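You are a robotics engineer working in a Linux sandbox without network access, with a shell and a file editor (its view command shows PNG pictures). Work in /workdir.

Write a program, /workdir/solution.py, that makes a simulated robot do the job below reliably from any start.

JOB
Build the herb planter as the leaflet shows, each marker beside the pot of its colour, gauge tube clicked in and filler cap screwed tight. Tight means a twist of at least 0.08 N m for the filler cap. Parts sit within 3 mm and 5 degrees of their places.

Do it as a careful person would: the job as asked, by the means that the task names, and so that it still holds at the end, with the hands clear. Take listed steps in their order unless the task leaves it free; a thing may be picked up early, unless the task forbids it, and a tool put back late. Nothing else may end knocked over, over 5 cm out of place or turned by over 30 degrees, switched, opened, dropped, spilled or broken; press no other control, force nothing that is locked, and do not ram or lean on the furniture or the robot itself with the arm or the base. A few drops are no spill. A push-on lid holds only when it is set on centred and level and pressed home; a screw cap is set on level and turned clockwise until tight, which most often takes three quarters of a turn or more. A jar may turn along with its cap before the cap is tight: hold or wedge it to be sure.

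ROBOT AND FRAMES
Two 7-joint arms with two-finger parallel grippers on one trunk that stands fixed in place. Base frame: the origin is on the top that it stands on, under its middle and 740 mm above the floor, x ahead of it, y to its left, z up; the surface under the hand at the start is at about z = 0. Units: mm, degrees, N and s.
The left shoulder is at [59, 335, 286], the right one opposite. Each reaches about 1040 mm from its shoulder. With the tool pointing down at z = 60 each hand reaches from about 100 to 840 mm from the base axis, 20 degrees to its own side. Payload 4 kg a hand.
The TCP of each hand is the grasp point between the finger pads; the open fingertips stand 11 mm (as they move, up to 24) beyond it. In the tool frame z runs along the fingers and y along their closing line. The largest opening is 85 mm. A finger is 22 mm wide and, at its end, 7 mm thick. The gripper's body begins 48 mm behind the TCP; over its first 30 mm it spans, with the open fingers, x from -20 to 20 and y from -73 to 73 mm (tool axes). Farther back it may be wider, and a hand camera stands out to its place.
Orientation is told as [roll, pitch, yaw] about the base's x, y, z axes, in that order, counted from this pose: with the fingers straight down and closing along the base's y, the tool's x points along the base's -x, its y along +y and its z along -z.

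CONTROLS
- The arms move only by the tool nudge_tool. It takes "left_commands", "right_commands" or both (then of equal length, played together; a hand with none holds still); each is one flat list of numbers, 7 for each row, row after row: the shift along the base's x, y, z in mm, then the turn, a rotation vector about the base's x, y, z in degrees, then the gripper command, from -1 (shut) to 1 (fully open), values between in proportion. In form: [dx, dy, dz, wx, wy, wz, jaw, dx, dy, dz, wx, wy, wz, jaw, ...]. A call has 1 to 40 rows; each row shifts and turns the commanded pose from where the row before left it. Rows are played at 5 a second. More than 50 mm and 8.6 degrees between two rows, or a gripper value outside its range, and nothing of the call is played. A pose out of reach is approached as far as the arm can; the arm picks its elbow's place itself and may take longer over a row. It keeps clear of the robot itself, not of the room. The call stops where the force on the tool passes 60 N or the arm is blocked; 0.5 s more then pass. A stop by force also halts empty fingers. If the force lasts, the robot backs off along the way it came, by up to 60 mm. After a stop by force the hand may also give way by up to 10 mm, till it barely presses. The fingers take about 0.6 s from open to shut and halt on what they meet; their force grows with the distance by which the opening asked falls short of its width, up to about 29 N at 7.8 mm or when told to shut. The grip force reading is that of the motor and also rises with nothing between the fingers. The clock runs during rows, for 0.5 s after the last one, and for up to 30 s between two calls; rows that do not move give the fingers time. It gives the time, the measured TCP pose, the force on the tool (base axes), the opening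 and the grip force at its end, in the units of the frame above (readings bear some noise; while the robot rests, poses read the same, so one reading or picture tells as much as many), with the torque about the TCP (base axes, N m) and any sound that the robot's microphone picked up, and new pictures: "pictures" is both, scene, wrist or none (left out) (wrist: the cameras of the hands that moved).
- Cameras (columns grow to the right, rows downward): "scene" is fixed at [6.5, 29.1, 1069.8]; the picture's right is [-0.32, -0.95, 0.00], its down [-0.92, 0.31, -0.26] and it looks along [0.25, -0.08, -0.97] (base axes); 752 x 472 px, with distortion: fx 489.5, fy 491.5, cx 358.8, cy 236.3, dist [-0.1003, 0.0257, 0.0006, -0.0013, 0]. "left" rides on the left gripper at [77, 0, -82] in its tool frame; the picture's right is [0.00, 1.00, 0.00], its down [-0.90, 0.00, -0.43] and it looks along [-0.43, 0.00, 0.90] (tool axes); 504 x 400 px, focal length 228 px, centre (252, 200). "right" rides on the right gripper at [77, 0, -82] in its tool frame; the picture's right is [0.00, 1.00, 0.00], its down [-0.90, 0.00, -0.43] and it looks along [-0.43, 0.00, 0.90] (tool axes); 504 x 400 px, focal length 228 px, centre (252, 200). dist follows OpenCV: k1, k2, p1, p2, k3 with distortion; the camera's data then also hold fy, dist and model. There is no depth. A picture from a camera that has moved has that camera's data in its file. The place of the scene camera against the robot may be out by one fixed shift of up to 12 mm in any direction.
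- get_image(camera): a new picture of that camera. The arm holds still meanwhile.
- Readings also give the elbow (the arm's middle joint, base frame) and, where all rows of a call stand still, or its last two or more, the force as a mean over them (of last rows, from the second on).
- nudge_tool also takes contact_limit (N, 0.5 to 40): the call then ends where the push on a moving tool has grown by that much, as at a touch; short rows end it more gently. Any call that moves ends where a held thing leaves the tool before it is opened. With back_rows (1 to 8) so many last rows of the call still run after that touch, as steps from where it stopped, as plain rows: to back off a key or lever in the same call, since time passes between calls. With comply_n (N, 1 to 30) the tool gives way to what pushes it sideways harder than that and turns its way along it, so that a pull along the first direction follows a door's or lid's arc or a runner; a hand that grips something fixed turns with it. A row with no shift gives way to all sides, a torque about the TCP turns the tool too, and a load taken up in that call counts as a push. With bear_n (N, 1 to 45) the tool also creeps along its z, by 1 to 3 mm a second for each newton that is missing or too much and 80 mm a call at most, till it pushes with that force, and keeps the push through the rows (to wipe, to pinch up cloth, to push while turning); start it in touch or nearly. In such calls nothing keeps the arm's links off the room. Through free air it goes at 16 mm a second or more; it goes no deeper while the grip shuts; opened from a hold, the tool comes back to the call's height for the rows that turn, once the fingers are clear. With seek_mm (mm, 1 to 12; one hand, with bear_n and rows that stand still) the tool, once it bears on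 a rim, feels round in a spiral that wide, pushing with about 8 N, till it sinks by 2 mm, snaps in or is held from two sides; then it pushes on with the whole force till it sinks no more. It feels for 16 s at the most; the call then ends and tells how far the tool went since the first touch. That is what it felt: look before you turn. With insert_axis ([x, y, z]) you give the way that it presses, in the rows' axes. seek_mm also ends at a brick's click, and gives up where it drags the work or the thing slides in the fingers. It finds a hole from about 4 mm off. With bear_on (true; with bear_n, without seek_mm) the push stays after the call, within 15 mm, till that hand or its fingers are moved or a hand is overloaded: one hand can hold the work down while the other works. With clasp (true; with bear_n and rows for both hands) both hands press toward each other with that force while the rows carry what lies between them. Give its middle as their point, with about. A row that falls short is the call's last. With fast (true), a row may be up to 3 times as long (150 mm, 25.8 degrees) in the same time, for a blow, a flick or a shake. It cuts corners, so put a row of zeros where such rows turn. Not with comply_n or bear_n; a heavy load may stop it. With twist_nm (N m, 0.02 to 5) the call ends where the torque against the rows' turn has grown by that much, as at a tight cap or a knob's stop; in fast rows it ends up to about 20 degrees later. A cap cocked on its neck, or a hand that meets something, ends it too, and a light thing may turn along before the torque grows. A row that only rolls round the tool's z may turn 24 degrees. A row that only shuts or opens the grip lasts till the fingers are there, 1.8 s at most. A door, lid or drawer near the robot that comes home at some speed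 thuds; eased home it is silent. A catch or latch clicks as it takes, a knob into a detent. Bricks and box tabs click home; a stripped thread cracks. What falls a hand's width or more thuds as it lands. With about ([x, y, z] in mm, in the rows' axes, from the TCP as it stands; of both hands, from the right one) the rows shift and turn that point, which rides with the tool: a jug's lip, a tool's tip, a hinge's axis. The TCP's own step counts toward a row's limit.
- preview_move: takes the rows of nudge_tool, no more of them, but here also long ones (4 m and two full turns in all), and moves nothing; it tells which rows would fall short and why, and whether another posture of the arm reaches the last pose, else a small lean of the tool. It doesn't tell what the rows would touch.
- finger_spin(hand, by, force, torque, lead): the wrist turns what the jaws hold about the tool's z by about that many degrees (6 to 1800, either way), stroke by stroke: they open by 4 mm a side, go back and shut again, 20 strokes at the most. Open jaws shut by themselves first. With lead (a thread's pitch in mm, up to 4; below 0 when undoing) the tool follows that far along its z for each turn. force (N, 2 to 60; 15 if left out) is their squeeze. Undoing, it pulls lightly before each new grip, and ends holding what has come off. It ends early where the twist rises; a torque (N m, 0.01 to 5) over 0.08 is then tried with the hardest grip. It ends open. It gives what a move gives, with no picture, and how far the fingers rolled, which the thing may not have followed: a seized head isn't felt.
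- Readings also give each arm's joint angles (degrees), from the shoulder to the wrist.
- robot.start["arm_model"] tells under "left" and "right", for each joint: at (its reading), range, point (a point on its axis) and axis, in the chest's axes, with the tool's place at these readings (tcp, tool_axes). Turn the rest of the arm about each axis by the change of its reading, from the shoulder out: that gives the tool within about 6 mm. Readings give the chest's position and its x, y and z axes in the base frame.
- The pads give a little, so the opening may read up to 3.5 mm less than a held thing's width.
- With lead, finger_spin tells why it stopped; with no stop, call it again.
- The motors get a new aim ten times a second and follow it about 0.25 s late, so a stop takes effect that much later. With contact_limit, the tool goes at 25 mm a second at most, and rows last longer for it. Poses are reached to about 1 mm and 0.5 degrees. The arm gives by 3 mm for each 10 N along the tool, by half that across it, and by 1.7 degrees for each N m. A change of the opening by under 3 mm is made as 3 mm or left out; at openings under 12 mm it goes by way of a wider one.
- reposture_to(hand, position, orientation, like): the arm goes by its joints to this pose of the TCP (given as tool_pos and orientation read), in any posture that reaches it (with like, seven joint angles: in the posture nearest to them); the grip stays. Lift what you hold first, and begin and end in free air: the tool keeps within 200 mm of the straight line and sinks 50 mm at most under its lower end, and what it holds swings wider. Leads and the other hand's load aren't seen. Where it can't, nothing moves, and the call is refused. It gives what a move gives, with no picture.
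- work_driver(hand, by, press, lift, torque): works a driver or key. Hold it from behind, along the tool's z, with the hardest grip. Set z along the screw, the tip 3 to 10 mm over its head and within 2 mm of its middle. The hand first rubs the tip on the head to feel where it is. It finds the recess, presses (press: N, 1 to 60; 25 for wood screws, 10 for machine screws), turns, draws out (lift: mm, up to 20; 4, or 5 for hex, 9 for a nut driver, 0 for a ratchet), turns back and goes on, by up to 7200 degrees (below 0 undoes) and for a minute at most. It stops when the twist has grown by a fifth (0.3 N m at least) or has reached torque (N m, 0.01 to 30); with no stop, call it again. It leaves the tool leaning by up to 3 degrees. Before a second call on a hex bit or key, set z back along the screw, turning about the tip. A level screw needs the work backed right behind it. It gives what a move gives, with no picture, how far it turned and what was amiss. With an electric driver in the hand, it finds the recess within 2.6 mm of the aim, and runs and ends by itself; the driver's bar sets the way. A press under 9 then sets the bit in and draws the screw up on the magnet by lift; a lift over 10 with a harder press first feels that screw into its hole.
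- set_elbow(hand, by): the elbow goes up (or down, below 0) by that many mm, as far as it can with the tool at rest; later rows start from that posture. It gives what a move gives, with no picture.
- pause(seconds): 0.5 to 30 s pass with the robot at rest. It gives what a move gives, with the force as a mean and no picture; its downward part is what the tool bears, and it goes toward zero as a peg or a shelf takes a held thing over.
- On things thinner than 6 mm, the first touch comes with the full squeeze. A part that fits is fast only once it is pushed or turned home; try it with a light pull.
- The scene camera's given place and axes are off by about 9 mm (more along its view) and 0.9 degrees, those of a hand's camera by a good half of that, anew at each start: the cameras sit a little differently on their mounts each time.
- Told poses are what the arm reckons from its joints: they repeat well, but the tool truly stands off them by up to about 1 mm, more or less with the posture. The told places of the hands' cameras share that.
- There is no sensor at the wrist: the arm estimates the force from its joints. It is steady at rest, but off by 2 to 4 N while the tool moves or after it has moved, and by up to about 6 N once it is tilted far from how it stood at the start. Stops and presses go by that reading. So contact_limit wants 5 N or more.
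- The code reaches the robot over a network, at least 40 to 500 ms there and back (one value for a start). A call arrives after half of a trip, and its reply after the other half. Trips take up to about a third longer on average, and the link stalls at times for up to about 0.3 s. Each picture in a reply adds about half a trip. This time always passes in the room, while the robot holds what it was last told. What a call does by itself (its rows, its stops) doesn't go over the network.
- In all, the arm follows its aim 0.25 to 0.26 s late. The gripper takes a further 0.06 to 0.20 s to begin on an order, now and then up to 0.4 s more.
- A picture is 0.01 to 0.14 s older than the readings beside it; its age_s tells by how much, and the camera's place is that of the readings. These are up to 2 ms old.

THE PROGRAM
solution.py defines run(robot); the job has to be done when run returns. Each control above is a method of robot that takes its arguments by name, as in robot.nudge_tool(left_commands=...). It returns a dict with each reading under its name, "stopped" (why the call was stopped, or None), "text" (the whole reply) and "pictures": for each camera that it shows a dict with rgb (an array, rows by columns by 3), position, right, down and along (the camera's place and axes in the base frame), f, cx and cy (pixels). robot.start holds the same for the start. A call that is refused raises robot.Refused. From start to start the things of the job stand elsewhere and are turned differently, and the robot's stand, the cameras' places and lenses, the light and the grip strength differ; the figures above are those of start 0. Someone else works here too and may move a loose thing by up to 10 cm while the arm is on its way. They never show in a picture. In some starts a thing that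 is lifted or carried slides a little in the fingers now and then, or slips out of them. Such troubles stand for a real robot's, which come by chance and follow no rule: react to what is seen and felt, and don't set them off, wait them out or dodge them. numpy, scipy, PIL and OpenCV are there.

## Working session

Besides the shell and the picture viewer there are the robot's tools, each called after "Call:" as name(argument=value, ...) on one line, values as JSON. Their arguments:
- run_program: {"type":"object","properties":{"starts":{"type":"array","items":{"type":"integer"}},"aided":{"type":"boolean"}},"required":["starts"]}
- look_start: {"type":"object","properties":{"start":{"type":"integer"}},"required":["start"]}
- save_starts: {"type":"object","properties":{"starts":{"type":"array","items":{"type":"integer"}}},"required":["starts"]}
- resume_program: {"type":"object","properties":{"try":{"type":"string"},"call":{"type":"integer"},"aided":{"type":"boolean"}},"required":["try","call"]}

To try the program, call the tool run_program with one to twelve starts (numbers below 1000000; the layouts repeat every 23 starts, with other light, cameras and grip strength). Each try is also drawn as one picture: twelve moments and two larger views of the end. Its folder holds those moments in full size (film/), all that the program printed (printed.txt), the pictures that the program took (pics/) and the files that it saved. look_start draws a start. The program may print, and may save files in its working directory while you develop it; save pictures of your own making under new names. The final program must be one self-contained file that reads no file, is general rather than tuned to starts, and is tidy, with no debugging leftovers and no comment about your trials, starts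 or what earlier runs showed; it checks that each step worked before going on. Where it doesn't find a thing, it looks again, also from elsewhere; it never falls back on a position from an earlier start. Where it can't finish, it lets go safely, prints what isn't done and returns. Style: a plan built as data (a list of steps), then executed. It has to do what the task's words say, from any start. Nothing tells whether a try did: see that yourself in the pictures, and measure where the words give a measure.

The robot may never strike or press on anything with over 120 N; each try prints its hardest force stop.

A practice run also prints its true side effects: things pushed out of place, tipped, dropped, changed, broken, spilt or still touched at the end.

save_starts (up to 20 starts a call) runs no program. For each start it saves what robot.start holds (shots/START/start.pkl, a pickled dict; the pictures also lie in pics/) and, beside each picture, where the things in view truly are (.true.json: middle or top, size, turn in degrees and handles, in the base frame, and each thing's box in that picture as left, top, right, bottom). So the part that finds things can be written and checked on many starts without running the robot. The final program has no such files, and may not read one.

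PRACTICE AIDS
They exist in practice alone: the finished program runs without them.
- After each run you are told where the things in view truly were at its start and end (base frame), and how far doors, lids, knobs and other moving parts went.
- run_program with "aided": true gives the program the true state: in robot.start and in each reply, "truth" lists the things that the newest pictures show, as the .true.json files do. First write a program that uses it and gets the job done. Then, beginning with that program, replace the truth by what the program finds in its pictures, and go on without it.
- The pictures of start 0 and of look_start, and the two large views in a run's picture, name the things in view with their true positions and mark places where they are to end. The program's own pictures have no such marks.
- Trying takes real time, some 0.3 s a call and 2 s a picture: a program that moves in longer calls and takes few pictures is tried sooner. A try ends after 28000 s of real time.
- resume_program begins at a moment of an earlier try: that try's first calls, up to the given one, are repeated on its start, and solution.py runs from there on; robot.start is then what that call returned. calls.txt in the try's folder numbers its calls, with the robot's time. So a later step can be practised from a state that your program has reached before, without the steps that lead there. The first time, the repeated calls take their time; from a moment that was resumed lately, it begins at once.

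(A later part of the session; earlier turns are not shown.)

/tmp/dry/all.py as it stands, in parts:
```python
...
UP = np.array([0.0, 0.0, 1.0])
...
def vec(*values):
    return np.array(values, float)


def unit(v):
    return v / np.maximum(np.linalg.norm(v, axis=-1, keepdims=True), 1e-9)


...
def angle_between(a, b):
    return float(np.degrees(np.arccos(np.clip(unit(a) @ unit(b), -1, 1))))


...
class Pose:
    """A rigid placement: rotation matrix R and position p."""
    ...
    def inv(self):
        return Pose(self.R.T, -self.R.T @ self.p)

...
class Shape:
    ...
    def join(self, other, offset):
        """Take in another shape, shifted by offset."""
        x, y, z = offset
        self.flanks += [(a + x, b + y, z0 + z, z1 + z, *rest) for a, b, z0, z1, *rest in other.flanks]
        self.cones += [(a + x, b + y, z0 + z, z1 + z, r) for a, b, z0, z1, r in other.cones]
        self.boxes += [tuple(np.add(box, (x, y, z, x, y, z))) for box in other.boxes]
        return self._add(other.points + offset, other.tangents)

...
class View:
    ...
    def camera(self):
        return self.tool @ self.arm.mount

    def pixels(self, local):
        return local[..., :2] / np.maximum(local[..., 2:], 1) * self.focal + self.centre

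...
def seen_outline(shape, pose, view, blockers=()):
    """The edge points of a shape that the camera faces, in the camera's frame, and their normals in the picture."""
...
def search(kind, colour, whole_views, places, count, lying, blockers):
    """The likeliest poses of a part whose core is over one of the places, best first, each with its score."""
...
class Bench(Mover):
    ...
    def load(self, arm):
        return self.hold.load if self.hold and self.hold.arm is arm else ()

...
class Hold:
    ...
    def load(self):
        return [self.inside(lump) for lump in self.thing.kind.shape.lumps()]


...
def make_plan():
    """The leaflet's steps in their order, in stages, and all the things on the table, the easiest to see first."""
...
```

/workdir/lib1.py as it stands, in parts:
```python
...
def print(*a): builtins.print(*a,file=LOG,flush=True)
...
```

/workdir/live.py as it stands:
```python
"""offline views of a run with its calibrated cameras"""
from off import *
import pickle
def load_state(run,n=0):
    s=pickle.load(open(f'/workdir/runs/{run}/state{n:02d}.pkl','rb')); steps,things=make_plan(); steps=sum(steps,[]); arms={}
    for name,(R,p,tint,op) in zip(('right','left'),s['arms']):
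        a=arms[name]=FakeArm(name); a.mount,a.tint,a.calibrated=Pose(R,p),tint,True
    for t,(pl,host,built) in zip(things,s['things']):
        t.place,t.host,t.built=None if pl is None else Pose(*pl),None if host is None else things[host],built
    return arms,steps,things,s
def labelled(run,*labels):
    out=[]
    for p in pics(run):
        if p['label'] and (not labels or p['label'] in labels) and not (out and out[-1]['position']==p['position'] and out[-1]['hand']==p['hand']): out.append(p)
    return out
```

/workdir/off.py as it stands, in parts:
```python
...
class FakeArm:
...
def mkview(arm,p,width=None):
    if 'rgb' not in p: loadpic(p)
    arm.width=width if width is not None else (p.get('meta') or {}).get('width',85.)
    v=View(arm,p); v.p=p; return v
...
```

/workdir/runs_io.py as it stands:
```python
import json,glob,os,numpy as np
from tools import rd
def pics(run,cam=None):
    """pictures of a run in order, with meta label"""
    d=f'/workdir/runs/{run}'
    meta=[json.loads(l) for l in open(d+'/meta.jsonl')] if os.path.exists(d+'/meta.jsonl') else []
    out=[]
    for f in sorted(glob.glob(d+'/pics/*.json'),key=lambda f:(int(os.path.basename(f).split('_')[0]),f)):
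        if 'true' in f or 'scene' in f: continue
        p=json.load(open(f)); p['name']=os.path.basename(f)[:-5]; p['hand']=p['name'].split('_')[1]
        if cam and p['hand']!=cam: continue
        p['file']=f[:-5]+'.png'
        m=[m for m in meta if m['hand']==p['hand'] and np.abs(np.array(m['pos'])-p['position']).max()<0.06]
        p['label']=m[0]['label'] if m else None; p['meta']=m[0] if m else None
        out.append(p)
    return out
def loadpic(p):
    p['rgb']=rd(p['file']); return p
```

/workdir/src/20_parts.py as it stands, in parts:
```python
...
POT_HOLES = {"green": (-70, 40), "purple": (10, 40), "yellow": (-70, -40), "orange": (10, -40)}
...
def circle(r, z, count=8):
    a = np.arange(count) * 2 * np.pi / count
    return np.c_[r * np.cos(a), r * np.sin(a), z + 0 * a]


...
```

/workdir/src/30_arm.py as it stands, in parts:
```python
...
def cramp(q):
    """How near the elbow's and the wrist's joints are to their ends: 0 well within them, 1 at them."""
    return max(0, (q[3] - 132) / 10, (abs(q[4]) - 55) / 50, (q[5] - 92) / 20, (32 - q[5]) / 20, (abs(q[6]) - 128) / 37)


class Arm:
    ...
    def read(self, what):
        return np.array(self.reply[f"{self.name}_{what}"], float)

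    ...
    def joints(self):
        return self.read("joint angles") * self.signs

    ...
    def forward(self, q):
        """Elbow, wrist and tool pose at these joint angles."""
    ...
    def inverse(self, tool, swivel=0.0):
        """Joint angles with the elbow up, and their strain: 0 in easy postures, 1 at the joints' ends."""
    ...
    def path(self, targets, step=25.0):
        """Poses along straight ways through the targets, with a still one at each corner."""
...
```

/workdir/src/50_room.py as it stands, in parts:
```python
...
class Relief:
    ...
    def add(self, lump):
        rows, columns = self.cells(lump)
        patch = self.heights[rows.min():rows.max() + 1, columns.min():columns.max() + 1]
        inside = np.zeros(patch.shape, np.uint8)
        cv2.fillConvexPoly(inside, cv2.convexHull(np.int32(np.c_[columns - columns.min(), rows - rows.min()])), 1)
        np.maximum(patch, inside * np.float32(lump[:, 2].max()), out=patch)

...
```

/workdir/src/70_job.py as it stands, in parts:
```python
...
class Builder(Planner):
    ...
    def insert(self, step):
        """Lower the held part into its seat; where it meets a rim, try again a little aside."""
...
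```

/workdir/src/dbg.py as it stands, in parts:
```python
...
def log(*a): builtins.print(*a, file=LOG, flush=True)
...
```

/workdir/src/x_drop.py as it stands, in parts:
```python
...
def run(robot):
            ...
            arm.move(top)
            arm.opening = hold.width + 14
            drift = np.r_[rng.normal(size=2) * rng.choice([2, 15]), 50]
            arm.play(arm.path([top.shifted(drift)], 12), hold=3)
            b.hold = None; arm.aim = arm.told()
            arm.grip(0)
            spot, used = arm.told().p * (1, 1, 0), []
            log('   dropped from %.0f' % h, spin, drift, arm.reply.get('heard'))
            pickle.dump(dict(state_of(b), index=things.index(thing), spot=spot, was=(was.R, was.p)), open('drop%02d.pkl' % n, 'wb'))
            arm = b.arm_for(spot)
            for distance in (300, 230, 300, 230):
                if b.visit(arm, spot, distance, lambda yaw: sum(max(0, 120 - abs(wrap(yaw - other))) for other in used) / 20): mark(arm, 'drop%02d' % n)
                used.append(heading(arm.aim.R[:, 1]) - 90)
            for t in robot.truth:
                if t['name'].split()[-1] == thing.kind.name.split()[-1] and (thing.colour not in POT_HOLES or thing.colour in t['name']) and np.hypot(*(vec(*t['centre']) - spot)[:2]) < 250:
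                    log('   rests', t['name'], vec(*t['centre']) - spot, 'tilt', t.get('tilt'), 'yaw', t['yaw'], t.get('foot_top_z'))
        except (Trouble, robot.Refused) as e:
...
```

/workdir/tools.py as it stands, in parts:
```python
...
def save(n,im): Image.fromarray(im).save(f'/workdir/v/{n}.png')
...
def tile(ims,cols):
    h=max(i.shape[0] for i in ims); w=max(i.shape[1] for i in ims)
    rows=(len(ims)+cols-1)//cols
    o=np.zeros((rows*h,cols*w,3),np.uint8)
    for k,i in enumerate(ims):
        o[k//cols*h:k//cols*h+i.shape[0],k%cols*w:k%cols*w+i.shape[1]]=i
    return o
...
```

Call:
run_program(starts=[20,21,22,14,15,18,19], aided=true)

```text
start 20: the program ran to its end; ended at 1122 s after 351 calls; force stops 0; side effects: none; picture: runs/020_start20/film.png
truly, at the start (base frame, mm): planter tank middle [305.0, -88.0, 30.0], turned -90.0 degrees; planter deck middle [272.0, -371.0, 16.0], turned -89.0 degrees; wick middle [488.0, -187.0, 23.0], turned 0.0 degrees; green herb pot middle [382.0, 86.0, 36.0], turned -93.0 degrees; clear dome middle [84.0, 121.0, 29.0], turned -179.0 degrees; green marker middle [472.0, 193.0, 33.0], turned 52.0 degrees; wick middle [143.0, -192.0, 23.0], turned -170.0 degrees; purple herb pot middle [272.0, 232.0, 36.0], turned -176.0 degrees; clear dome middle [203.0, 361.0, 29.0], turned -27.0 degrees; purple marker middle [396.0, 290.0, 28.0], turned 120.0 degrees; wick middle [433.0, -30.0, 23.0], turned -3.0 degrees; yellow herb pot middle [270.0, 103.0, 36.0], turned 117.0 degrees; clear dome middle [300.0, 356.0, 29.0], turned -12.0 degrees; yellow marker middle [478.0, 53.0, 28.0], turned 137.0 degrees; wick middle [530.0, -327.0, 23.0], turned 54.0 degrees; orange herb pot middle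 [366.0, 200.0, 36.0], turned -74.0 degrees
truly, at the end (base frame, mm): planter tank middle [305.0, -88.0, 30.0], turned -90.0 degrees; planter deck middle [269.0, -377.0, 16.0], turned -85.0 degrees; wick middle [500.0, -186.0, 23.0], turned -15.0 degrees; green herb pot middle [389.0, 137.0, 30.0], turned 158.0 degrees; clear dome middle [87.0, 121.0, 29.0], turned 177.0 degrees; green marker middle [479.0, 200.0, 16.0], turned 75.0 degrees; wick middle [143.0, -192.0, 23.0], turned -170.0 degrees; purple herb pot middle [249.0, 279.0, 30.0], turned -161.0 degrees; clear dome middle [146.0, 426.0, 23.0], turned 100.0 degrees; purple marker middle [406.0, 304.0, 5.0], turned 93.0 degrees; wick middle [436.0, -31.0, 23.0], turned -7.0 degrees; yellow herb pot middle [225.0, 202.0, 30.0], turned -75.0 degrees; clear dome middle [300.0, 356.0, 29.0], turned -12.0 degrees; yellow marker middle [546.0, -7.0, 25.0], turned -79.0 degrees; wick middle [530.0, -327.0, 23.0], turned 54.0 degrees; orange herb pot middle [366.0, 200.0, 36.0], turned -74.0 degrees

start 21: the program ran to its end; ended at 949 s after 338 calls; force stops 0; side effects: none; picture: runs/020_start21/film.png
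truly, at the start (base frame, mm): planter tank middle [290.0, -201.0, 30.0], turned -91.0 degrees; planter deck middle [192.0, -540.0, 16.0], turned 158.0 degrees; wick middle [417.0, -49.0, 23.0], turned -2.0 degrees; green herb pot middle [305.0, -31.0, 36.0], turned -90.0 degrees; clear dome middle [334.0, 184.0, 29.0], turned -138.0 degrees; green marker middle [395.0, 138.0, 28.0], turned -84.0 degrees; wick middle [380.0, -369.0, 23.0], turned 170.0 degrees; purple herb pot middle [239.0, 112.0, 36.0], turned -93.0 degrees; clear dome middle [273.0, 289.0, 29.0], turned 50.0 degrees; purple marker middle [611.0, 92.0, 28.0], turned 23.0 degrees; wick middle [415.0, -165.0, 23.0], turned 65.0 degrees; yellow herb pot middle [205.0, 11.0, 36.0], turned 125.0 degrees; clear dome middle [453.0, 329.0, 29.0], turned -165.0 degrees; yellow marker middle [486.0, -92.0, 28.0], turned -61.0 degrees; wick middle [366.0, -495.0, 23.0], turned -83.0 degrees; orange herb pot middle [407.0, 39.0, 36.0], turned -90.0 degrees
truly, at the end (base frame, mm): planter tank middle [290.0, -201.0, 30.0], turned -91.0 degrees; planter deck middle [192.0, -536.0, 16.0], turned 158.0 degrees; wick middle [417.0, -49.0, 23.0], turned -2.0 degrees; green herb pot middle [337.0, -18.0, 36.0], turned -74.0 degrees; clear dome middle [329.0, 178.0, 29.0], turned -143.0 degrees; green marker middle [362.0, 143.0, 5.0], turned 100.0 degrees; wick middle [369.0, -370.0, 23.0], turned 177.0 degrees; purple herb pot middle [72.0, 141.0, 30.0], turned -75.0 degrees; clear dome middle [227.0, 289.0, 25.0], turned 85.0 degrees; purple marker middle [611.0, 92.0, 28.0], turned 23.0 degrees; wick middle [414.0, -161.0, 23.0], turned 81.0 degrees; yellow herb pot middle [114.0, 2.0, 30.0], turned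 -80.0 degrees; clear dome middle [517.0, 282.0, 23.0], turned -87.0 degrees; yellow marker middle [503.0, -89.0, 5.0], turned -87.0 degrees; wick middle [366.0, -495.0, 23.0], turned -83.0 degrees; orange herb pot middle [407.0, 39.0, 36.0], turned -90.0 degrees

start 22: the program ran to its end; ended at 1000 s after 324 calls; force stops 0; side effects: hp dome0 on the floor; picture: runs/020_start22/film.png
truly, at the start (base frame, mm): planter tank middle [254.0, -215.0, 30.0], turned -88.0 degrees; planter deck middle [120.0, -513.0, 16.0], turned 165.0 degrees; wick middle [486.0, -206.0, 23.0], turned -16.0 degrees; green herb pot middle [373.0, -13.0, 36.0], turned -91.0 degrees; clear dome middle [225.0, 324.0, 29.0], turned 71.0 degrees; green marker middle [533.0, 85.0, 28.0], turned 63.0 degrees; wick middle [576.0, -591.0, 23.0], turned -63.0 degrees; purple herb pot middle [110.0, 127.0, 36.0], turned -17.0 degrees; clear dome middle [61.0, 223.0, 29.0], turned 44.0 degrees; purple marker middle [540.0, 257.0, 28.0], turned 5.0 degrees; wick middle [424.0, -319.0, 23.0], turned -75.0 degrees; yellow herb pot middle [269.0, 7.0, 36.0], turned 1.0 degrees; clear dome middle [132.0, 18.0, 29.0], turned 112.0 degrees; yellow marker middle [400.0, 49.0, 28.0], turned 49.0 degrees; wick middle [535.0, -605.0, 23.0], turned -159.0 degrees; orange herb pot middle [257.0, 137.0, 36.0], turned 37.0 degrees
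truly, at the end (base frame, mm): planter tank middle [254.0, -215.0, 30.0], turned -88.0 degrees; planter deck middle [121.0, -518.0, 16.0], turned 165.0 degrees; wick middle [486.0, -206.0, 23.0], turned -16.0 degrees; green herb pot middle [390.0, -67.0, 36.0], turned -95.0 degrees; green marker middle [526.0, 122.0, 5.0], turned 10.0 degrees; wick middle [564.0, -582.0, 23.0], turned -61.0 degrees; purple herb pot middle [114.0, 137.0, 36.0], turned -21.0 degrees; clear dome middle [61.0, 223.0, 29.0], turned 44.0 degrees; purple marker middle [559.0, 198.0, 5.0], turned -40.0 degrees; wick middle [410.0, -325.0, 23.0], turned -77.0 degrees; yellow herb pot middle [236.0, -65.0, 30.0], turned -36.0 degrees; clear dome middle [133.0, -40.0, 29.0], turned 111.0 degrees; yellow marker middle [389.0, 79.0, 5.0], turned -97.0 degrees; wick middle [535.0, -605.0, 23.0], turned -159.0 degrees; orange herb pot middle [257.0, 137.0, 36.0], turned 37.0 degrees; clear dome middle [634.0, 369.0, 29.0], turned 78.0 degrees

start 14: the program ran to its end; ended at 1067 s after 342 calls; force stops 0; side effects: none; picture: runs/020_start14/film.png
truly, at the start (base frame, mm): planter tank middle [288.0, -214.0, 30.0], turned -87.0 degrees; planter deck middle [191.0, -513.0, 16.0], turned 90.0 degrees; wick middle [485.0, -193.0, 23.0], turned -105.0 degrees; green herb pot middle [393.0, -35.0, 36.0], turned -93.0 degrees; clear dome middle [124.0, -90.0, 29.0], turned 180.0 degrees; green marker middle [543.0, 73.0, 28.0], turned 146.0 degrees; wick middle [583.0, -454.0, 23.0], turned -79.0 degrees; purple herb pot middle [149.0, 115.0, 36.0], turned 174.0 degrees; clear dome middle [265.0, 194.0, 29.0], turned 175.0 degrees; purple marker middle [348.0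, 81.0, 28.0], turned 1.0 degrees; wick middle [499.0, -235.0, 23.0], turned -93.0 degrees; yellow herb pot middle [307.0, -42.0, 36.0], turned 6.0 degrees; clear dome middle [64.0, 204.0, 29.0], turned -149.0 degrees; yellow marker middle [422.0, 59.0, 28.0], turned -84.0 degrees; wick middle [422.0, -212.0, 23.0], turned 142.0 degrees; orange herb pot middle [275.0, 70.0, 36.0], turned -2.0 degrees
truly, at the end (base frame, mm): planter tank middle [288.0, -214.0, 30.0], turned -87.0 degrees; planter deck middle [190.0, -508.0, 16.0], turned 91.0 degrees; wick middle [485.0, -193.0, 23.0], turned -105.0 degrees; green herb pot middle [393.0, -39.0, 36.0], turned -95.0 degrees; clear dome middle [120.0, -96.0, 29.0], turned 178.0 degrees; green marker middle [552.0, 58.0, 11.0], turned 123.0 degrees; wick middle [583.0, -454.0, 23.0], turned -79.0 degrees; purple herb pot middle [219.0, 68.0, 30.0], turned -69.0 degrees; clear dome middle [245.0, 202.0, 29.0], turned 170.0 degrees; purple marker middle [418.0, 40.0, 9.0], turned -48.0 degrees; wick middle [500.0, -236.0, 23.0], turned -97.0 degrees; yellow herb pot middle [147.0, -51.0, 29.0], turned 65.0 degrees; clear dome middle [66.0, 181.0, 29.0], turned -151.0 degrees; yellow marker middle [425.0, 44.0, 5.0], turned -124.0 degrees; wick middle [420.0, -208.0, 23.0], turned 133.0 degrees; orange herb pot middle [275.0, 70.0, 36.0], turned -2.0 degrees

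start 15: the program ran to its end; ended at 1042 s after 327 calls; force stops 0; side effects: none; picture: runs/020_start15/film.png
truly, at the start (base frame, mm): planter tank middle [241.0, -173.0, 30.0], turned 10.0 degrees; planter deck middle [271.0, -534.0, 16.0], turned -23.0 degrees; wick middle [366.0, -328.0, 23.0], turned -66.0 degrees; green herb pot middle [396.0, 16.0, 36.0], turned -179.0 degrees; clear dome middle [616.0, 202.0, 29.0], turned 178.0 degrees; green marker middle [408.0, 83.0, 28.0], turned 122.0 degrees; wick middle [401.0, -238.0, 23.0], turned 58.0 degrees; purple herb pot middle [314.0, -5.0, 36.0], turned 107.0 degrees; clear dome middle [322.0, 247.0, 29.0], turned 168.0 degrees; purple marker middle [534.0, 239.0, 28.0], turned -118.0 degrees; wick middle [537.0, -569.0, 23.0], turned 37.0 degrees; yellow herb pot middle [134.0, -11.0, 36.0], turned 164.0 degrees; clear dome middle [418.0, -151.0, 29.0], turned -165.0 degrees; yellow marker middle [537.0, 15.0, 28.0], turned 34.0 degrees; wick middle [559.0, -500.0, 23.0], turned 161.0 degrees; orange herb pot middle [278.0, 93.0, 36.0], turned -39.0 degrees
truly, at the end (base frame, mm): planter tank middle [241.0, -173.0, 30.0], turned 10.0 degrees; planter deck middle [272.0, -531.0, 16.0], turned -23.0 degrees; wick middle [368.0, -326.0, 23.0], turned -71.0 degrees; green herb pot middle [394.0, 2.0, 30.0], turned -117.0 degrees; clear dome middle [614.0, 202.0, 29.0], turned 177.0 degrees; green marker middle [355.0, 56.0, 5.0], turned 105.0 degrees; wick middle [392.0, -233.0, 23.0], turned 56.0 degrees; purple herb pot middle [305.0, -8.0, 36.0], turned 108.0 degrees; clear dome middle [323.0, 244.0, 29.0], turned 167.0 degrees; purple marker middle [536.0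, 197.0, 5.0], turned 78.0 degrees; wick middle [537.0, -569.0, 23.0], turned 37.0 degrees; yellow herb pot middle [99.0, -64.0, 29.0], turned 142.0 degrees; clear dome middle [418.0, -151.0, 29.0], turned -165.0 degrees; yellow marker middle [568.0, 176.0, 5.0], turned 121.0 degrees; wick middle [559.0, -500.0, 23.0], turned 161.0 degrees; orange herb pot middle [278.0, 93.0, 36.0], turned -39.0 degrees

start 18: the program ran to its end; ended at 724 s after 238 calls; force stops 0; side effects: none; picture: runs/020_start18/film.png
truly, at the start (base frame, mm): planter tank middle [289.0, -180.0, 30.0], turned -92.0 degrees; planter deck middle [245.0, -481.0, 16.0], turned -85.0 degrees; wick middle [525.0, -485.0, 23.0], turned -150.0 degrees; green herb pot middle [283.0, -12.0, 36.0], turned 176.0 degrees; clear dome middle [105.0, 165.0, 29.0], turned -118.0 degrees; green marker middle [454.0, 103.0, 32.0], turned -11.0 degrees; wick middle [406.0, -112.0, 23.0], turned -103.0 degrees; purple herb pot middle [148.0, 72.0, 36.0], turned -103.0 degrees; clear dome middle [185.0, 209.0, 29.0], turned 70.0 degrees; purple marker middle [552.0, 85.0, 28.0], turned 131.0 degrees; wick middle [490.0, -313.0, 23.0], turned -90.0 degrees; yellow herb pot middle [111.0, -12.0, 36.0], turned -9.0 degrees; clear dome middle [595.0, 175.0, 29.0], turned 96.0 degrees; yellow marker middle [470.0, -41.0, 28.0], turned -89.0 degrees; wick middle [406.0, -549.0, 23.0], turned 6.0 degrees; orange herb pot middle [291.0, 114.0, 36.0], turned -179.0 degrees
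truly, at the end (base frame, mm): planter tank middle [289.0, -180.0, 30.0], turned -92.0 degrees; planter deck middle [245.0, -481.0, 16.0], turned -85.0 degrees; wick middle [525.0, -485.0, 23.0], turned -150.0 degrees; green herb pot middle [233.0, -15.0, 30.0], turned 162.0 degrees; clear dome middle [105.0, 165.0, 29.0], turned -118.0 degrees; green marker middle [370.0, 103.0, 28.0], turned 170.0 degrees; wick middle [406.0, -112.0, 23.0], turned -103.0 degrees; purple herb pot middle [70.0, 39.0, 36.0], turned -26.0 degrees; clear dome middle [184.0, 207.0, 29.0], turned 71.0 degrees; purple marker middle [552.0, 85.0, 28.0], turned 131.0 degrees; wick middle [484.0, -302.0, 23.0], turned -74.0 degrees; yellow herb pot middle [111.0, -12.0, 36.0], turned -9.0 degrees; clear dome middle [595.0, 175.0, 29.0], turned 96.0 degrees; yellow marker middle [480.0, -72.0, 11.0], turned -59.0 degrees; wick middle [406.0, -549.0, 23.0], turned 6.0 degrees; orange herb pot middle [291.0, 114.0, 36.0], turned -179.0 degrees

start 19: the program ran to its end; ended at 878 s after 302 calls; force stops 0; side effects: none; picture: runs/020_start19/film.png
truly, at the start (base frame, mm): planter tank middle [305.0, -188.0, 30.0], turned -90.0 degrees; planter deck middle [249.0, -485.0, 16.0], turned -20.0 degrees; wick middle [372.0, -333.0, 23.0], turned -61.0 degrees; green herb pot middle [361.0, -25.0, 36.0], turned -97.0 degrees; clear dome middle [79.0, 146.0, 29.0], turned 128.0 degrees; green marker middle [480.0, 77.0, 33.0], turned -86.0 degrees; wick middle [543.0, -605.0, 23.0], turned -105.0 degrees; purple herb pot middle [170.0, 71.0, 36.0], turned 116.0 degrees; clear dome middle [309.0, 188.0, 29.0], turned 135.0 degrees; purple marker middle [642.0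, 93.0, 28.0], turned -81.0 degrees; wick middle [172.0, -232.0, 23.0], turned -124.0 degrees; yellow herb pot middle [276.0, -26.0, 36.0], turned -91.0 degrees; clear dome middle [212.0, 308.0, 29.0], turned 150.0 degrees; yellow marker middle [485.0, 23.0, 33.0], turned -86.0 degrees; wick middle [523.0, -427.0, 23.0], turned -156.0 degrees; orange herb pot middle [387.0, 63.0, 36.0], turned 120.0 degrees
truly, at the end (base frame, mm): planter tank middle [305.0, -189.0, 30.0], turned -90.0 degrees; planter deck middle [174.0, -527.0, 16.0], turned -18.0 degrees; wick middle [372.0, -333.0, 23.0], turned -61.0 degrees; green herb pot middle [433.0, -14.0, 29.0], turned 73.0 degrees; clear dome middle [99.0, 134.0, 29.0], turned 122.0 degrees; green marker middle [480.0, 77.0, 33.0], turned -86.0 degrees; wick middle [543.0, -605.0, 23.0], turned -105.0 degrees; purple herb pot middle [10.0, 90.0, 30.0], turned 151.0 degrees; clear dome middle [307.0, 184.0, 29.0], turned 130.0 degrees; purple marker middle [652.0, 97.0, 5.0], turned -170.0 degrees; wick middle [182.0, -233.0, 23.0], turned -116.0 degrees; yellow herb pot middle [285.0, -1.0, 36.0], turned -158.0 degrees; yellow marker middle [484.0, 23.0, 33.0], turned -86.0 degrees; wick middle [519.0, -424.0, 23.0], turned -155.0 degrees; orange herb pot middle [387.0, 63.0, 36.0], turned 120.0 degrees; orange marker middle [544.0, 78.0, 5.0], turned -28.0 degrees
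```

```bash
cd /workdir && python3 - <<'E'
import re,glob
rows=[]
for d in sorted(glob.glob('runs/020_*')):
    T=open(d+'/log.txt').read()
    for n,blk in enumerate(T.split('\nSTEP ')[1:]):
        name=blk.split(' call')[0].split(' ',1)[1]
        h=re.search(r'dropped from (\d+) \[(.*?)\]',blk)
        R=re.findall(r'rests .*?\[(.*?)\] tilt (\S+) yaw (\S+) (.*)',blk)
        R=sorted(R,key=lambda r:sum(float(x)**2 for x in r[0].split()[:2]) - 1e5*(float(r[1])>10))
        g=re.search(r'GIVEN UP (.*)',blk); tr=re.findall(r'held thing left',blk)
        lean=re.search(r'',blk)
        rows.append((name.split()[-1],d[-2:],n,h and h.group(1),h and h.group(2),R[:1],g and g.group(1)[:60],len(tr)))
for r in sorted(rows,key=lambda r:r[0]):
    if r[5] and float(r[5][0][1])<3 and not r[6]: 
        print(r[0][:4],r[1],r[2],'h',r[3],'up',r[5][0][0].split()[2],end=' ; '); continue
    print('\n',*r[:4],r[5] and (' '.join(r[5][0][0].split()),r[5][0][1],r[5][0][3]),r[6] or '',r[7] or '',end='')
E
```

```text
 cap 14 10 43 []  
 cap 15 10 60 []  
 cap 18 10 None [] the left arm fell short 
 cap 19 10 None [] the filler cap was not found 
 cap 20 10 63 []  
 cap 21 10 96 []  
 cap 22 10 65 []  deck 14 15 h 106 up 16. ; deck 15 15 h 73 up 16. ; 
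 deck 18 15 None [] the left arm has no free way 
 deck 19 15 None [] the deck was not found deck 20 15 h 65 up 16. ; deck 21 15 h 58 up 16. ; deck 22 15 h 102 up 16. ; dome 14 2 h 53 up 29. ; dome 14 7 h 59 up 29. ; dome 14 13 h 39 up 29. ; dome 15 2 h 42 up 29. ; dome 15 7 h 38 up 29. ; dome 15 13 h 52 up 29. ; dome 18 2 h 47 up 29. ; dome 18 7 h 41 up 29. ; 
 dome 18 13 None [] the left arm has no free way dome 19 2 h 96 up 29. ; dome 19 7 h 94 up 29. ; dome 19 13 h 105 up 29. ; dome 20 2 h 36 up 29. ; dome 20 7 h 60 up 29. ; 
 dome 20 13 49 ('-52.9 63. 23.', '131', '[-18.0, 65.0]')  
 dome 21 2 63 ('64. -23.2 23.', '131', '[-21.0, 68.0]')  
 dome 21 7 33 ('188.3 117.5 23.', '131', '[-21.0, 68.0]')  
 dome 21 13 108 ('-46.9 -2.6 25.', '90', '[-9.0, 58.0]')  dome 22 2 h 88 up 29. ; dome 22 7 h 75 up 29. ; 
 dome 22 13 109 []  
 float 14 4 57 []  
 float 15 4 44 []  
 float 18 4 66 []  
 float 19 4 None [] the right arm was stopped: stopped in row 4 (right hand): th 2
 float 20 4 94 []  
 float 21 4 79 []  
 float 22 4 96 []  
 marker 14 0 74 ('6.1 -12.6 11.', '71', '[-12.0, 34.0]')  
 marker 14 5 61 ('72.8 -40.8 9.', '104', '[-3.0, 21.0]')  
 marker 14 9 None [] the yellow marker was not found 
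 marker 14 14 43 []  
 marker 15 0 48 ('-51.7 -26.7 5.', '95', '[-3.0, 13.0]')  
 marker 15 5 66 ('0.8 -39.3 5.', '95', '[-3.0, 13.0]')  
 marker 15 9 56 ('41. 173.4 5.', '95', '[-3.0, 13.0]')  
 marker 15 14 102 []  
 marker 18 0 33 ('-63.8 21.6 28.', '180', '[0.0, 55.0]')  mark 18 5 h 29 up 28. ; 
 marker 18 9 100 ('12.6 -31.1 11.', '71', '[-12.0, 34.0]')  
 marker 18 14 None [] the left arm has no free way mark 19 0 h 26 up 33. ; 
 marker 19 5 69 ('-0.6 -19.4 5.', '95', '[-3.0, 13.0]')  mark 19 9 h 36 up 33. ; 
 marker 19 14 83 []  
 marker 20 0 59 ('25.6 7.5 16.', '59', '[-5.0, 37.0]')  
 marker 20 5 87 ('9.6 18.1 5.', '95', '[-3.0, 13.0]')  
 marker 20 9 73 ('70.1 -61.9 25.', '149', '[-2.0, 51.0]')  
 marker 20 14 52 []  
 marker 21 0 99 ('-36.1 -2.3 5.', '95', '[-3.0, 13.0]')  mark 21 5 h 38 up 28. ; 
 marker 21 9 90 ('0.7 -7.5 5.', '95', '[-3.0, 13.0]')  
 marker 21 14 60 []  
 marker 22 0 70 ('33.9 20. 5.', '95', '[-3.0, 13.0]')  
 marker 22 5 86 ('-22.8 -59.7 5.', '95', '[-3.0, 13.0]')  
 marker 22 9 74 ('-26.7 29.8 5.', '95', '[-3.0, 13.0]')  
 marker 22 14 56 []  pot 14 1 h 51 up 36. ; 
 pot 14 6 91 ('60.4 -53.2 30.', '123', '[-21.0, 80.0]')  
 pot 14 12 95 ('-159.2 -8.3 29.', '123', '[-18.0, 77.0]')  
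 pot 15 1 82 ('-2.1 -13.4 30.', '72', '[-20.0, 79.0]')  
 pot 15 6 None [] the purple pot was not found 
 pot 15 12 95 ('-36.6 -53.7 29.', '88', '[-11.0, 68.0]')  
 pot 18 1 99 ('-52.1 -2.9 30.', '72', '[-12.0, 71.0]')  
 pot 18 6 62 ('-70.5 -23.3 36.', '180', '[0.0, 71.0]')  
 pot 18 12 None [] the left arm has no free way 
 pot 19 1 105 ('71. 13.5 29.', '73', '[-20.0, 77.0]')  
 pot 19 6 104 ('-149. 57.6 30.', '72', '[-10.0, 69.0]')  pot 19 12 h 65 up 36. ; 
 pot 20 1 86 ('25.5 50.1 30.', '72', '[-19.0, 78.0]')  
 pot 20 6 72 ('-46.7 69.1 30.', '72', '[-17.0, 76.0]')  
 pot 20 12 112 ('-47.8 88.4 30.', '123', '[-16.0, 76.0]')  pot 21 1 h 103 up 36. ; 
 pot 21 6 62 ('-166.8 17.9 30.', '72', '[-16.0, 75.0]')  
 pot 21 12 34 ('-89.8 -10.1 30.', '72', '[-15.0, 74.0]')  
 pot 22 1 None [] the green pot was not found pot 22 6 h 41 up 36. ; 
 pot 22 12 93 ('-44.8 -84.2 30.', '123', '[-21.0, 80.0]')  
 tube 14 8 43 []  
 tube 15 8 107 []  
 tube 18 8 74 []  
 tube 19 8 96 []  
 tube 20 8 78 []  
 tube 21 8 77 []  
 tube 22 8 48 []  wick 14 3 h 59 up 23. ; wick 14 11 h 99 up 23. ; wick 15 3 h 25 up 23. ; wick 15 11 h 100 up 23. ; wick 18 3 h 63 up 23. ; 
 wick 18 11 None [] the left arm has no free way wick 19 3 h 98 up 23. ; wick 19 11 h 72 up 23. ; wick 20 3 h 86 up 23. ; wick 20 11 h 94 up 23. ; wick 21 3 h 113 up 23. ; wick 21 11 h 78 up 23. ; wick 22 3 h 65 up 23. ; wick 22 11 h 87 up 23. ; 
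```

```bash
cd /workdir && grep -n "fell short" -B14 -A6 runs/020_start18/log.txt | cut -c1-330 | head -50; grep -n "STEP 4 " -A14 runs/020_start19/log.txt | cut -c1-260; grep -c refused runs/020_*/log.txt; grep -h "visit:\|short\|refused" runs/020_*/log.txt | cut -c1-220 | head
```

```text
114-      truth yellow marker [-0.4  0.3 27.3] 180 0
115-    shut on 4.9 34.9 left 0.0 [ 0.1 -0.3  0.9 -0.1  0.2  0.2]
116-    in hand support 0.57 y 0.3 [ 0.   0.  -0.1 -0.  -0.  -0. ]
117-      [218 nudge_tool t=665] heard: thud
118-   dropped from 100 [-3.7 -0.7  0. ] [-2.3 -0.7 50. ] None
119-   rests yellow marker [ 12.6 -31.1  11. ] tilt 71 yaw -59.0 [-12.0, 34.0]
120-STEP 6 filler cap call 228 t 697 cpu 88 real 1235
121-   direct cost 0.54
122-    refit filler cap 1 share 0.74 moved [-1.   0.3 -1.2  0.  -0.   0. ] z -1.3
123-    refit filler cap 2 share 0.68 moved [ 0.3  0.3 -0.1 -0.  -0.   0. ] z -1.4
124-    shut on 40.9 37.8 left -0.5 [-0.4 -0.6  1.3  0.1  0.1 -0.2]
125-    in hand support 0.55 y 0.1 [ 0.   0.   0.4 -0.   0.  -0. ]
126-      [237 nudge_tool t=722] left hand out of reach, approached as far as the arm can: row 4 (row 4: joint 4, 6 at its end (1 is at the shoulder); short by 20.0 mm and 7.0 degrees)
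127-   short [ 483.3 -134.6  139.6] [-3.8 -8.8 17.6  6.  -2.7 -0.2] [-41.1  79.8   7.4   2.7   7.3 116.4 -74.1] (array([-39.9,  80.8,   0. ,   0. ,  19.3, 123.4, -72.9]), 1.931376582813225)
128:GIVEN UP the left arm fell short
129-STEP 1 wick call 238 t 724 cpu 88 real 1286
130-   direct cost 1.14
131-GIVEN UP the left arm has no free way
132-STEP 10 yellow pot call 238 t 724 cpu 89 real 1287
133-   direct cost 2.22
134-GIVEN UP the left arm has no free way
67:STEP 4 float call 117 t 360 cpu 80 real 656
68-   direct cost 0.98
69-    refit float 1 share 0.76 moved [ 0.  -0.2 -0.   0.  -0.  -0. ] z 3.6
70-    refit float 2 share 0.77 moved [-0.1 -0.   0.6  0.  -0.  -0. ] z 4.2
71-    shut on 6.0 26.3 left -0.3 [0.3 0.7 0.1 0.  0.  0. ]
72-    in hand support 0.69 y -0.3 [ 0.   0.   0.5 -0.   0.  -0. ]
73-      [125 nudge_tool t=376] stopped in row 4 (right hand): the held thing left the tool; the commanded pose is now the measured one
74-GIVEN UP the right arm was stopped: stopped in row 4 (right hand): the held thing left the tool; the commanded pose is now the measured one
75-STEP 17 purple marker call 126 t 378 cpu 81 real 674
76-   direct cost 1.10
77-    refit purple marker 1 share 0.72 moved [-0.1  1.1  0.   0.4  0.4 -0.9] z 0.3
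78-    colours ['green 0.00', 'purple 0.72', 'yellow 0.00', 'orange 0.00']
79-    refit purple marker 2 share 0.73 moved [ 0.2 -0.4  0.4 -0.4 -0.  -0.3] z 0.7
80-      truth purple marker [-0.1  1.2 27.3] -180 0
81-    shut on 4.8 25.4 left 0.4 [-1.1  1.   0.8 -0.  -0.2 -0.2]
runs/020_start14/log.txt:0
runs/020_start15/log.txt:0
runs/020_start18/log.txt:0
runs/020_start19/log.txt:0
runs/020_start20/log.txt:0
runs/020_start21/log.txt:0
runs/020_start22/log.txt:0
      [243 nudge_tool t=789] left hand out of reach, approached as far as the arm can: row 1 (row 1: joint 4 at its end (1 is at the shoulder); short by 11.0 mm and 0.0 degrees) | heard: thud
      [237 nudge_tool t=722] left hand out of reach, approached as far as the arm can: row 4 (row 4: joint 4, 6 at its end (1 is at the shoulder); short by 20.0 mm and 7.0 degrees)
   short [ 483.3 -134.6  139.6] [-3.8 -8.8 17.6  6.  -2.7 -0.2] [-41.1  79.8   7.4   2.7   7.3 116.4 -74.1] (array([-39.9,  80.8,   0. ,   0. ,  19.3, 123.4, -72.9]), 1.931376582813225)
GIVEN UP the left arm fell short
      [292 nudge_tool t=804] right hand out of reach, approached as far as the arm can: row 5 (row 5: joint 4, 6 at its end (1 is at the shoulder); short by 12.0 mm and 2.0 degrees) | heard: thud
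```

```bash
cd /workdir && cat > /tmp/e1.py <<'E'
import sys; sys.path.insert(0,'/workdir')
from off import *
import json
class R: pass
rows=[]
for d in sorted(glob.glob('/workdir/runs/020_*')):
    for l in open(d+'/joints.jsonl'):
        n,name,t,qr,er,ql,el=json.loads(l)
        for h,q,e in (('right',qr,er),('left',ql,el)):
            a=object.__new__(Arm); a.side=1 if h=='left' else -1; a.shoulder=vec(60,330*a.side,285.7); a.signs=vec(-a.side,1,-a.side,1,-a.side,1,-a.side)
            q=np.array(q)*a.signs; elbow,wrist,tool=a.forward(q); qm,st=a.inverse(tool); em=a.forward(qm)[0]
            ax=unit(wrist-a.shoulder); u=elbow-a.shoulder; v=em-a.shoulder; u-=ax*(u@ax); v-=ax*(v@ax)
            rows.append((d[-2:],n,name,h,angle_between(u,v),cramp(qm),st,q,qm,np.linalg.norm(elbow-e)))
rows=[r for r in rows if r[1]>6]
for lo,hi in ((0,.01),(.01,.3),(.3,.6),(.6,1),(1,9)):
    x=np.array([r[4] for r in rows if lo<=r[5]<hi]); print(lo,hi,len(x),np.percentile(x,[50,90,99,100]) if len(x) else '')
seen=set()
for r in sorted(rows,key=lambda r:-(r[4]-10-50*min(r[5],1))):
    k=(r[0],r[3],r[1]//12)
    if k in seen: continue
    seen.add(k); print(r[:4],'%.0f cramp %.2f'%r[4:6],r[7].round(),r[8].round())
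    if len(seen)>10: break
print(max(r[9] for r in rows))
E
python3 /tmp/e1.py
```

```text
0 0.01 3010 [ 0.63  1.43  5.37 12.24]
0.01 0.3 110 [ 0.65  2.52  8.98 14.28]
0.3 0.6 25 [ 3.38 12.12 13.1  13.14]
0.6 1 52 [ 0.52  2.05 60.61 60.61]
1 9 5 [13.7  86.15 86.15 86.15]
('21', 292, 'nudge_tool', 'right') 86 cramp 1.18 [  71.   70.   86.    2.  -90.  117. -115.] [  70.   69.    0.    2.   -5.  116. -117.]
('15', 242, 'nudge_tool', 'left') 61 cramp 0.93 [-53.  77.  61.   4. -49. 111.  30.] [-55.  77.   0.   4.  11. 111.  28.]
('19', 172, 'nudge_tool', 'right') 12 cramp 0.00 [ 97.  43.  17.  79.  18.  42. -53.] [ 88.  42.   0.  79.  35.  46. -64.]
('15', 52, 'nudge_tool', 'left') 10 cramp 0.00 [ -8.  38.  16.  99.  16.  55. -46.] [-19.  38.   0.  99.  27.  58. -56.]
('20', 183, 'nudge_tool', 'left') 8 cramp 0.00 [ 27.  40.  12.  92.  14.  67. -69.] [ 19.  39.   0.  92.  22.  69. -76.]
('14', 162, 'nudge_tool', 'right') 8 cramp 0.00 [ 37.  46. -11.  78. -14.  71. -38.] [ 43.  46.   0.  78. -21.  72. -32.]
('18', 106, 'nudge_tool', 'right') 7 cramp 0.00 [ -8.  33. -13. 102.   6.  50.  99.] [  0.  32.   0. 102.  -4.  49. 107.]
('18', 108, 'nudge_tool', 'right') 7 cramp 0.00 [ -9.  29. -14.  98.   5.  58. 100.] [  0.  28.   0.  98.  -3.  58. 107.]
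('15', 262, 'nudge_tool', 'left') 7 cramp 0.00 [-37.  19.  21. 128.  36.  34.  24.] [-54.  18.   0. 128.  45.  39.  15.]
('20', 222, 'nudge_tool', 'right') 6 cramp 0.00 [ 29.  48.  -8.  69. -12.  70. -73.] [ 33.  47.   0.  69. -18.  71. -69.]
('14', 83, 'nudge_tool', 'left') 6 cramp 0.00 [-44.  37.  10.  92.  -7.  52. 101.] [-50.  37.   0.  92.   0.  51.  95.]
13.597526722234658
```

```bash
cd /workdir && cat > drops.py <<'E'
"""the dropped-part data of run 020"""
from live import *
import json
def drop_list():
    return [(f.split('/')[-2],int(f[-6:-4])) for f in sorted(glob.glob('/workdir/runs/020_*/drop*.pkl'))]
_P={}
def load_drop(run,n,with_views=True):
    s=pickle.load(open(f'/workdir/runs/{run}/drop{n:02d}.pkl','rb')); steps,things=make_plan(); arms={}
    for name,(R,p,tint,op) in zip(('right','left'),s['arms']):
        a=arms[name]=FakeArm(name); a.mount,a.tint,a.calibrated=Pose(R,p),tint,True
    for t,(pl,host,built) in zip(things,s['things']): t.place=None if pl is None else Pose(*pl)
    b=object.__new__(Builder); b.things=things; b.table=Pose(*s['table']); b.leaflet=Pose(*s['leaflet']); b.ghosts=[]; b.hold=None; b.failures=[]
    thing=things[s['index']]
    meta=[m for m in map(json.loads,open(f'/workdir/runs/{run}/meta.jsonl')) if m['label']=='drop%02d'%n]
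    if run not in _P: _P[run]=pics(run)
    views=[]
    for m in meta if with_views else []:
        p=dict([p for p in _P[run] if p['hand']==m['hand'] and np.abs(np.array(m['pos'])-p['position']).max()<0.06][-1]); views.append(mkview(arms[m['hand']],p,m['width']))
    T=[t for m in meta for t in m['truth'] or [] if t['name'].split()[-1]==thing.kind.name.split()[-1] and (thing.colour not in POT_HOLES or thing.colour in t['name'])]
    others=[t.pose(t.kind.pivot) for t in things if t.kind is thing.kind and t.place is not None and t.colour==thing.colour]
    T=[t for t in T if all(np.hypot(*(vec(*t['centre'])-o)[:2])>12 for o in others)]
    T=sorted(T,key=lambda t:np.hypot(*(vec(*t['centre'])-s['spot'])[:2]))
    return b,thing,views,s['spot'],(T[0] if T else None)
def crop(v,point,mm=130,size=200,gamma=.75,items=()):
    local=v.camera.inv()(point); k=size/(mm*v.focal/max(local[2],50)); c=v.pixels(local)
    im=np.clip(255*(v.rgb/255.)**gamma,0,255).astype(np.uint8)
    M=np.array([[k,0,size/2-k*c[0]],[0,k,size/2-k*c[1]]]); im=cv2.warpAffine(im,M,(size,size),flags=cv2.INTER_CUBIC)
    for shape,pose in items:
        P,_=seen_outline(shape,pose,v); 
        for p in v.pixels(P[P[:,2]>20])*k+M[:,2]:
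            if abs(p).max()<2000: cv2.circle(im,tuple(np.int32(p*8)),7,(255,0,0),-1,cv2.LINE_AA,3)
    return im
def label(im,text): return cv2.putText(im.copy(),text,(3,12),0,.42,(255,255,0),1)
E
cat > /tmp/v1.py <<'E'
import sys; sys.path.insert(0,'/workdir')
from drops import *
ims=[]
for run,n in [('020_start14',6),('020_start15',1),('020_start15',12),('020_start18',6),('020_start20',13),('020_start21',13)]:
    b,thing,views,spot,T=load_drop(run,n)
    ims+=[label(crop(v,vec(*T['centre']),120,220),'%s %d tilt %d'%(run[-2:],n,T['tilt'])) for v in (views*4)[:4]]
save('a',tile(ims,4))
E
python3 /tmp/v1.py
```

```text
(no output)
```

View /workdir/v/a.png

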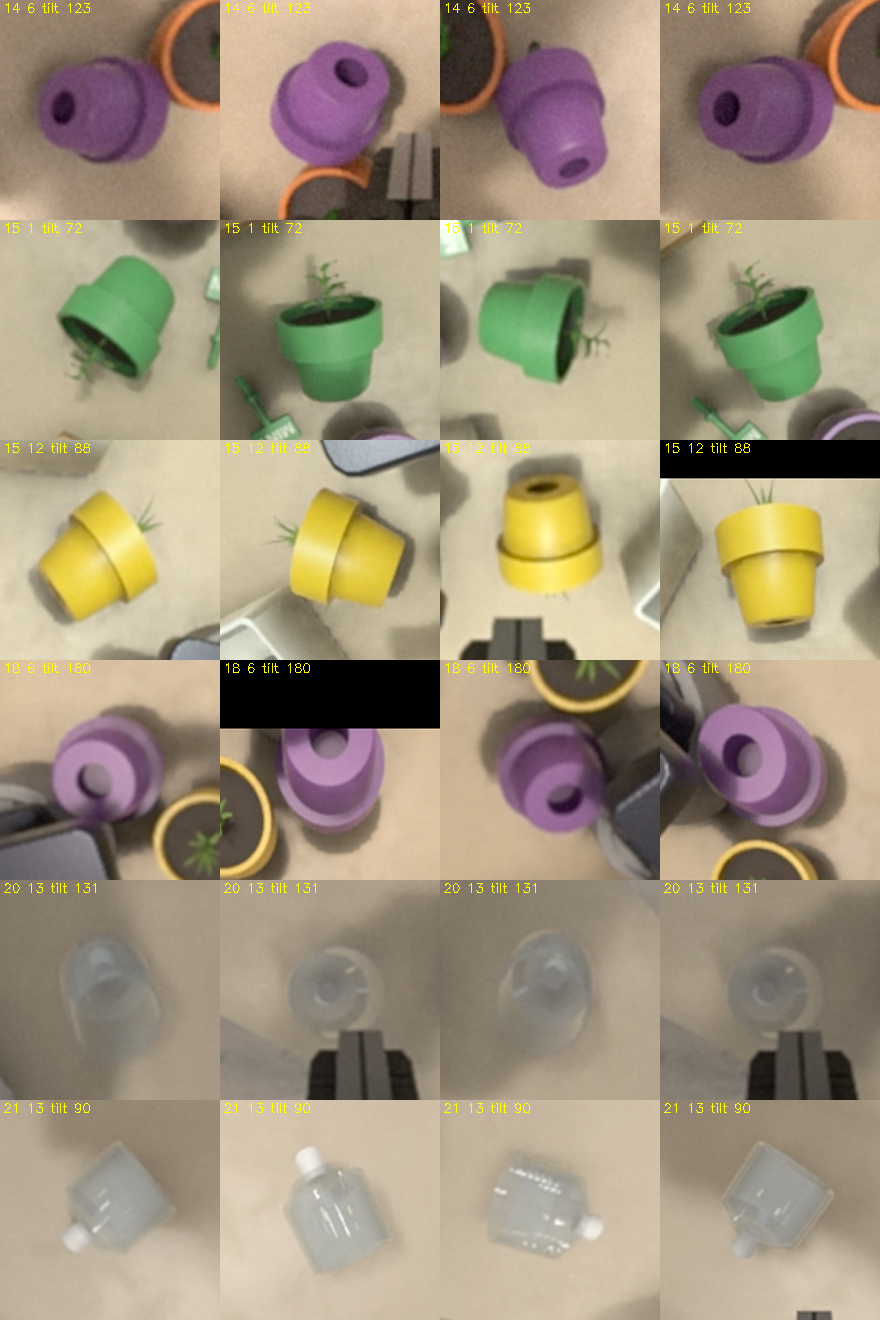

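```bash
cd /workdir && cat > /tmp/v2.py <<'E'
import sys; sys.path.insert(0,'/workdir')
from drops import *
ims=[]
for run,n in [('020_start14',0),('020_start14',5),('020_start18',0),('020_start18',9),('020_start20',0),('020_start20',9)]:
    b,thing,views,spot,T=load_drop(run,n)
    ims+=[label(crop(v,vec(*T['centre']),90,150),'%s %d tilt %d'%(run[-2:],n,T['tilt'])) for v in (views*4)[:4]]
for k in (4,8,10):
  for run,n in drop_list():
    if n==k:
        b,thing,views,spot,T=load_drop(run,n)
        ims+=[label(crop(v,spot,260,150),'%s %d'%(run[-2:],n)) for v in (views*4)[1:2]]
save('a',tile(ims,8))
E
python3 /tmp/v2.py
```

```text
(no output)
```

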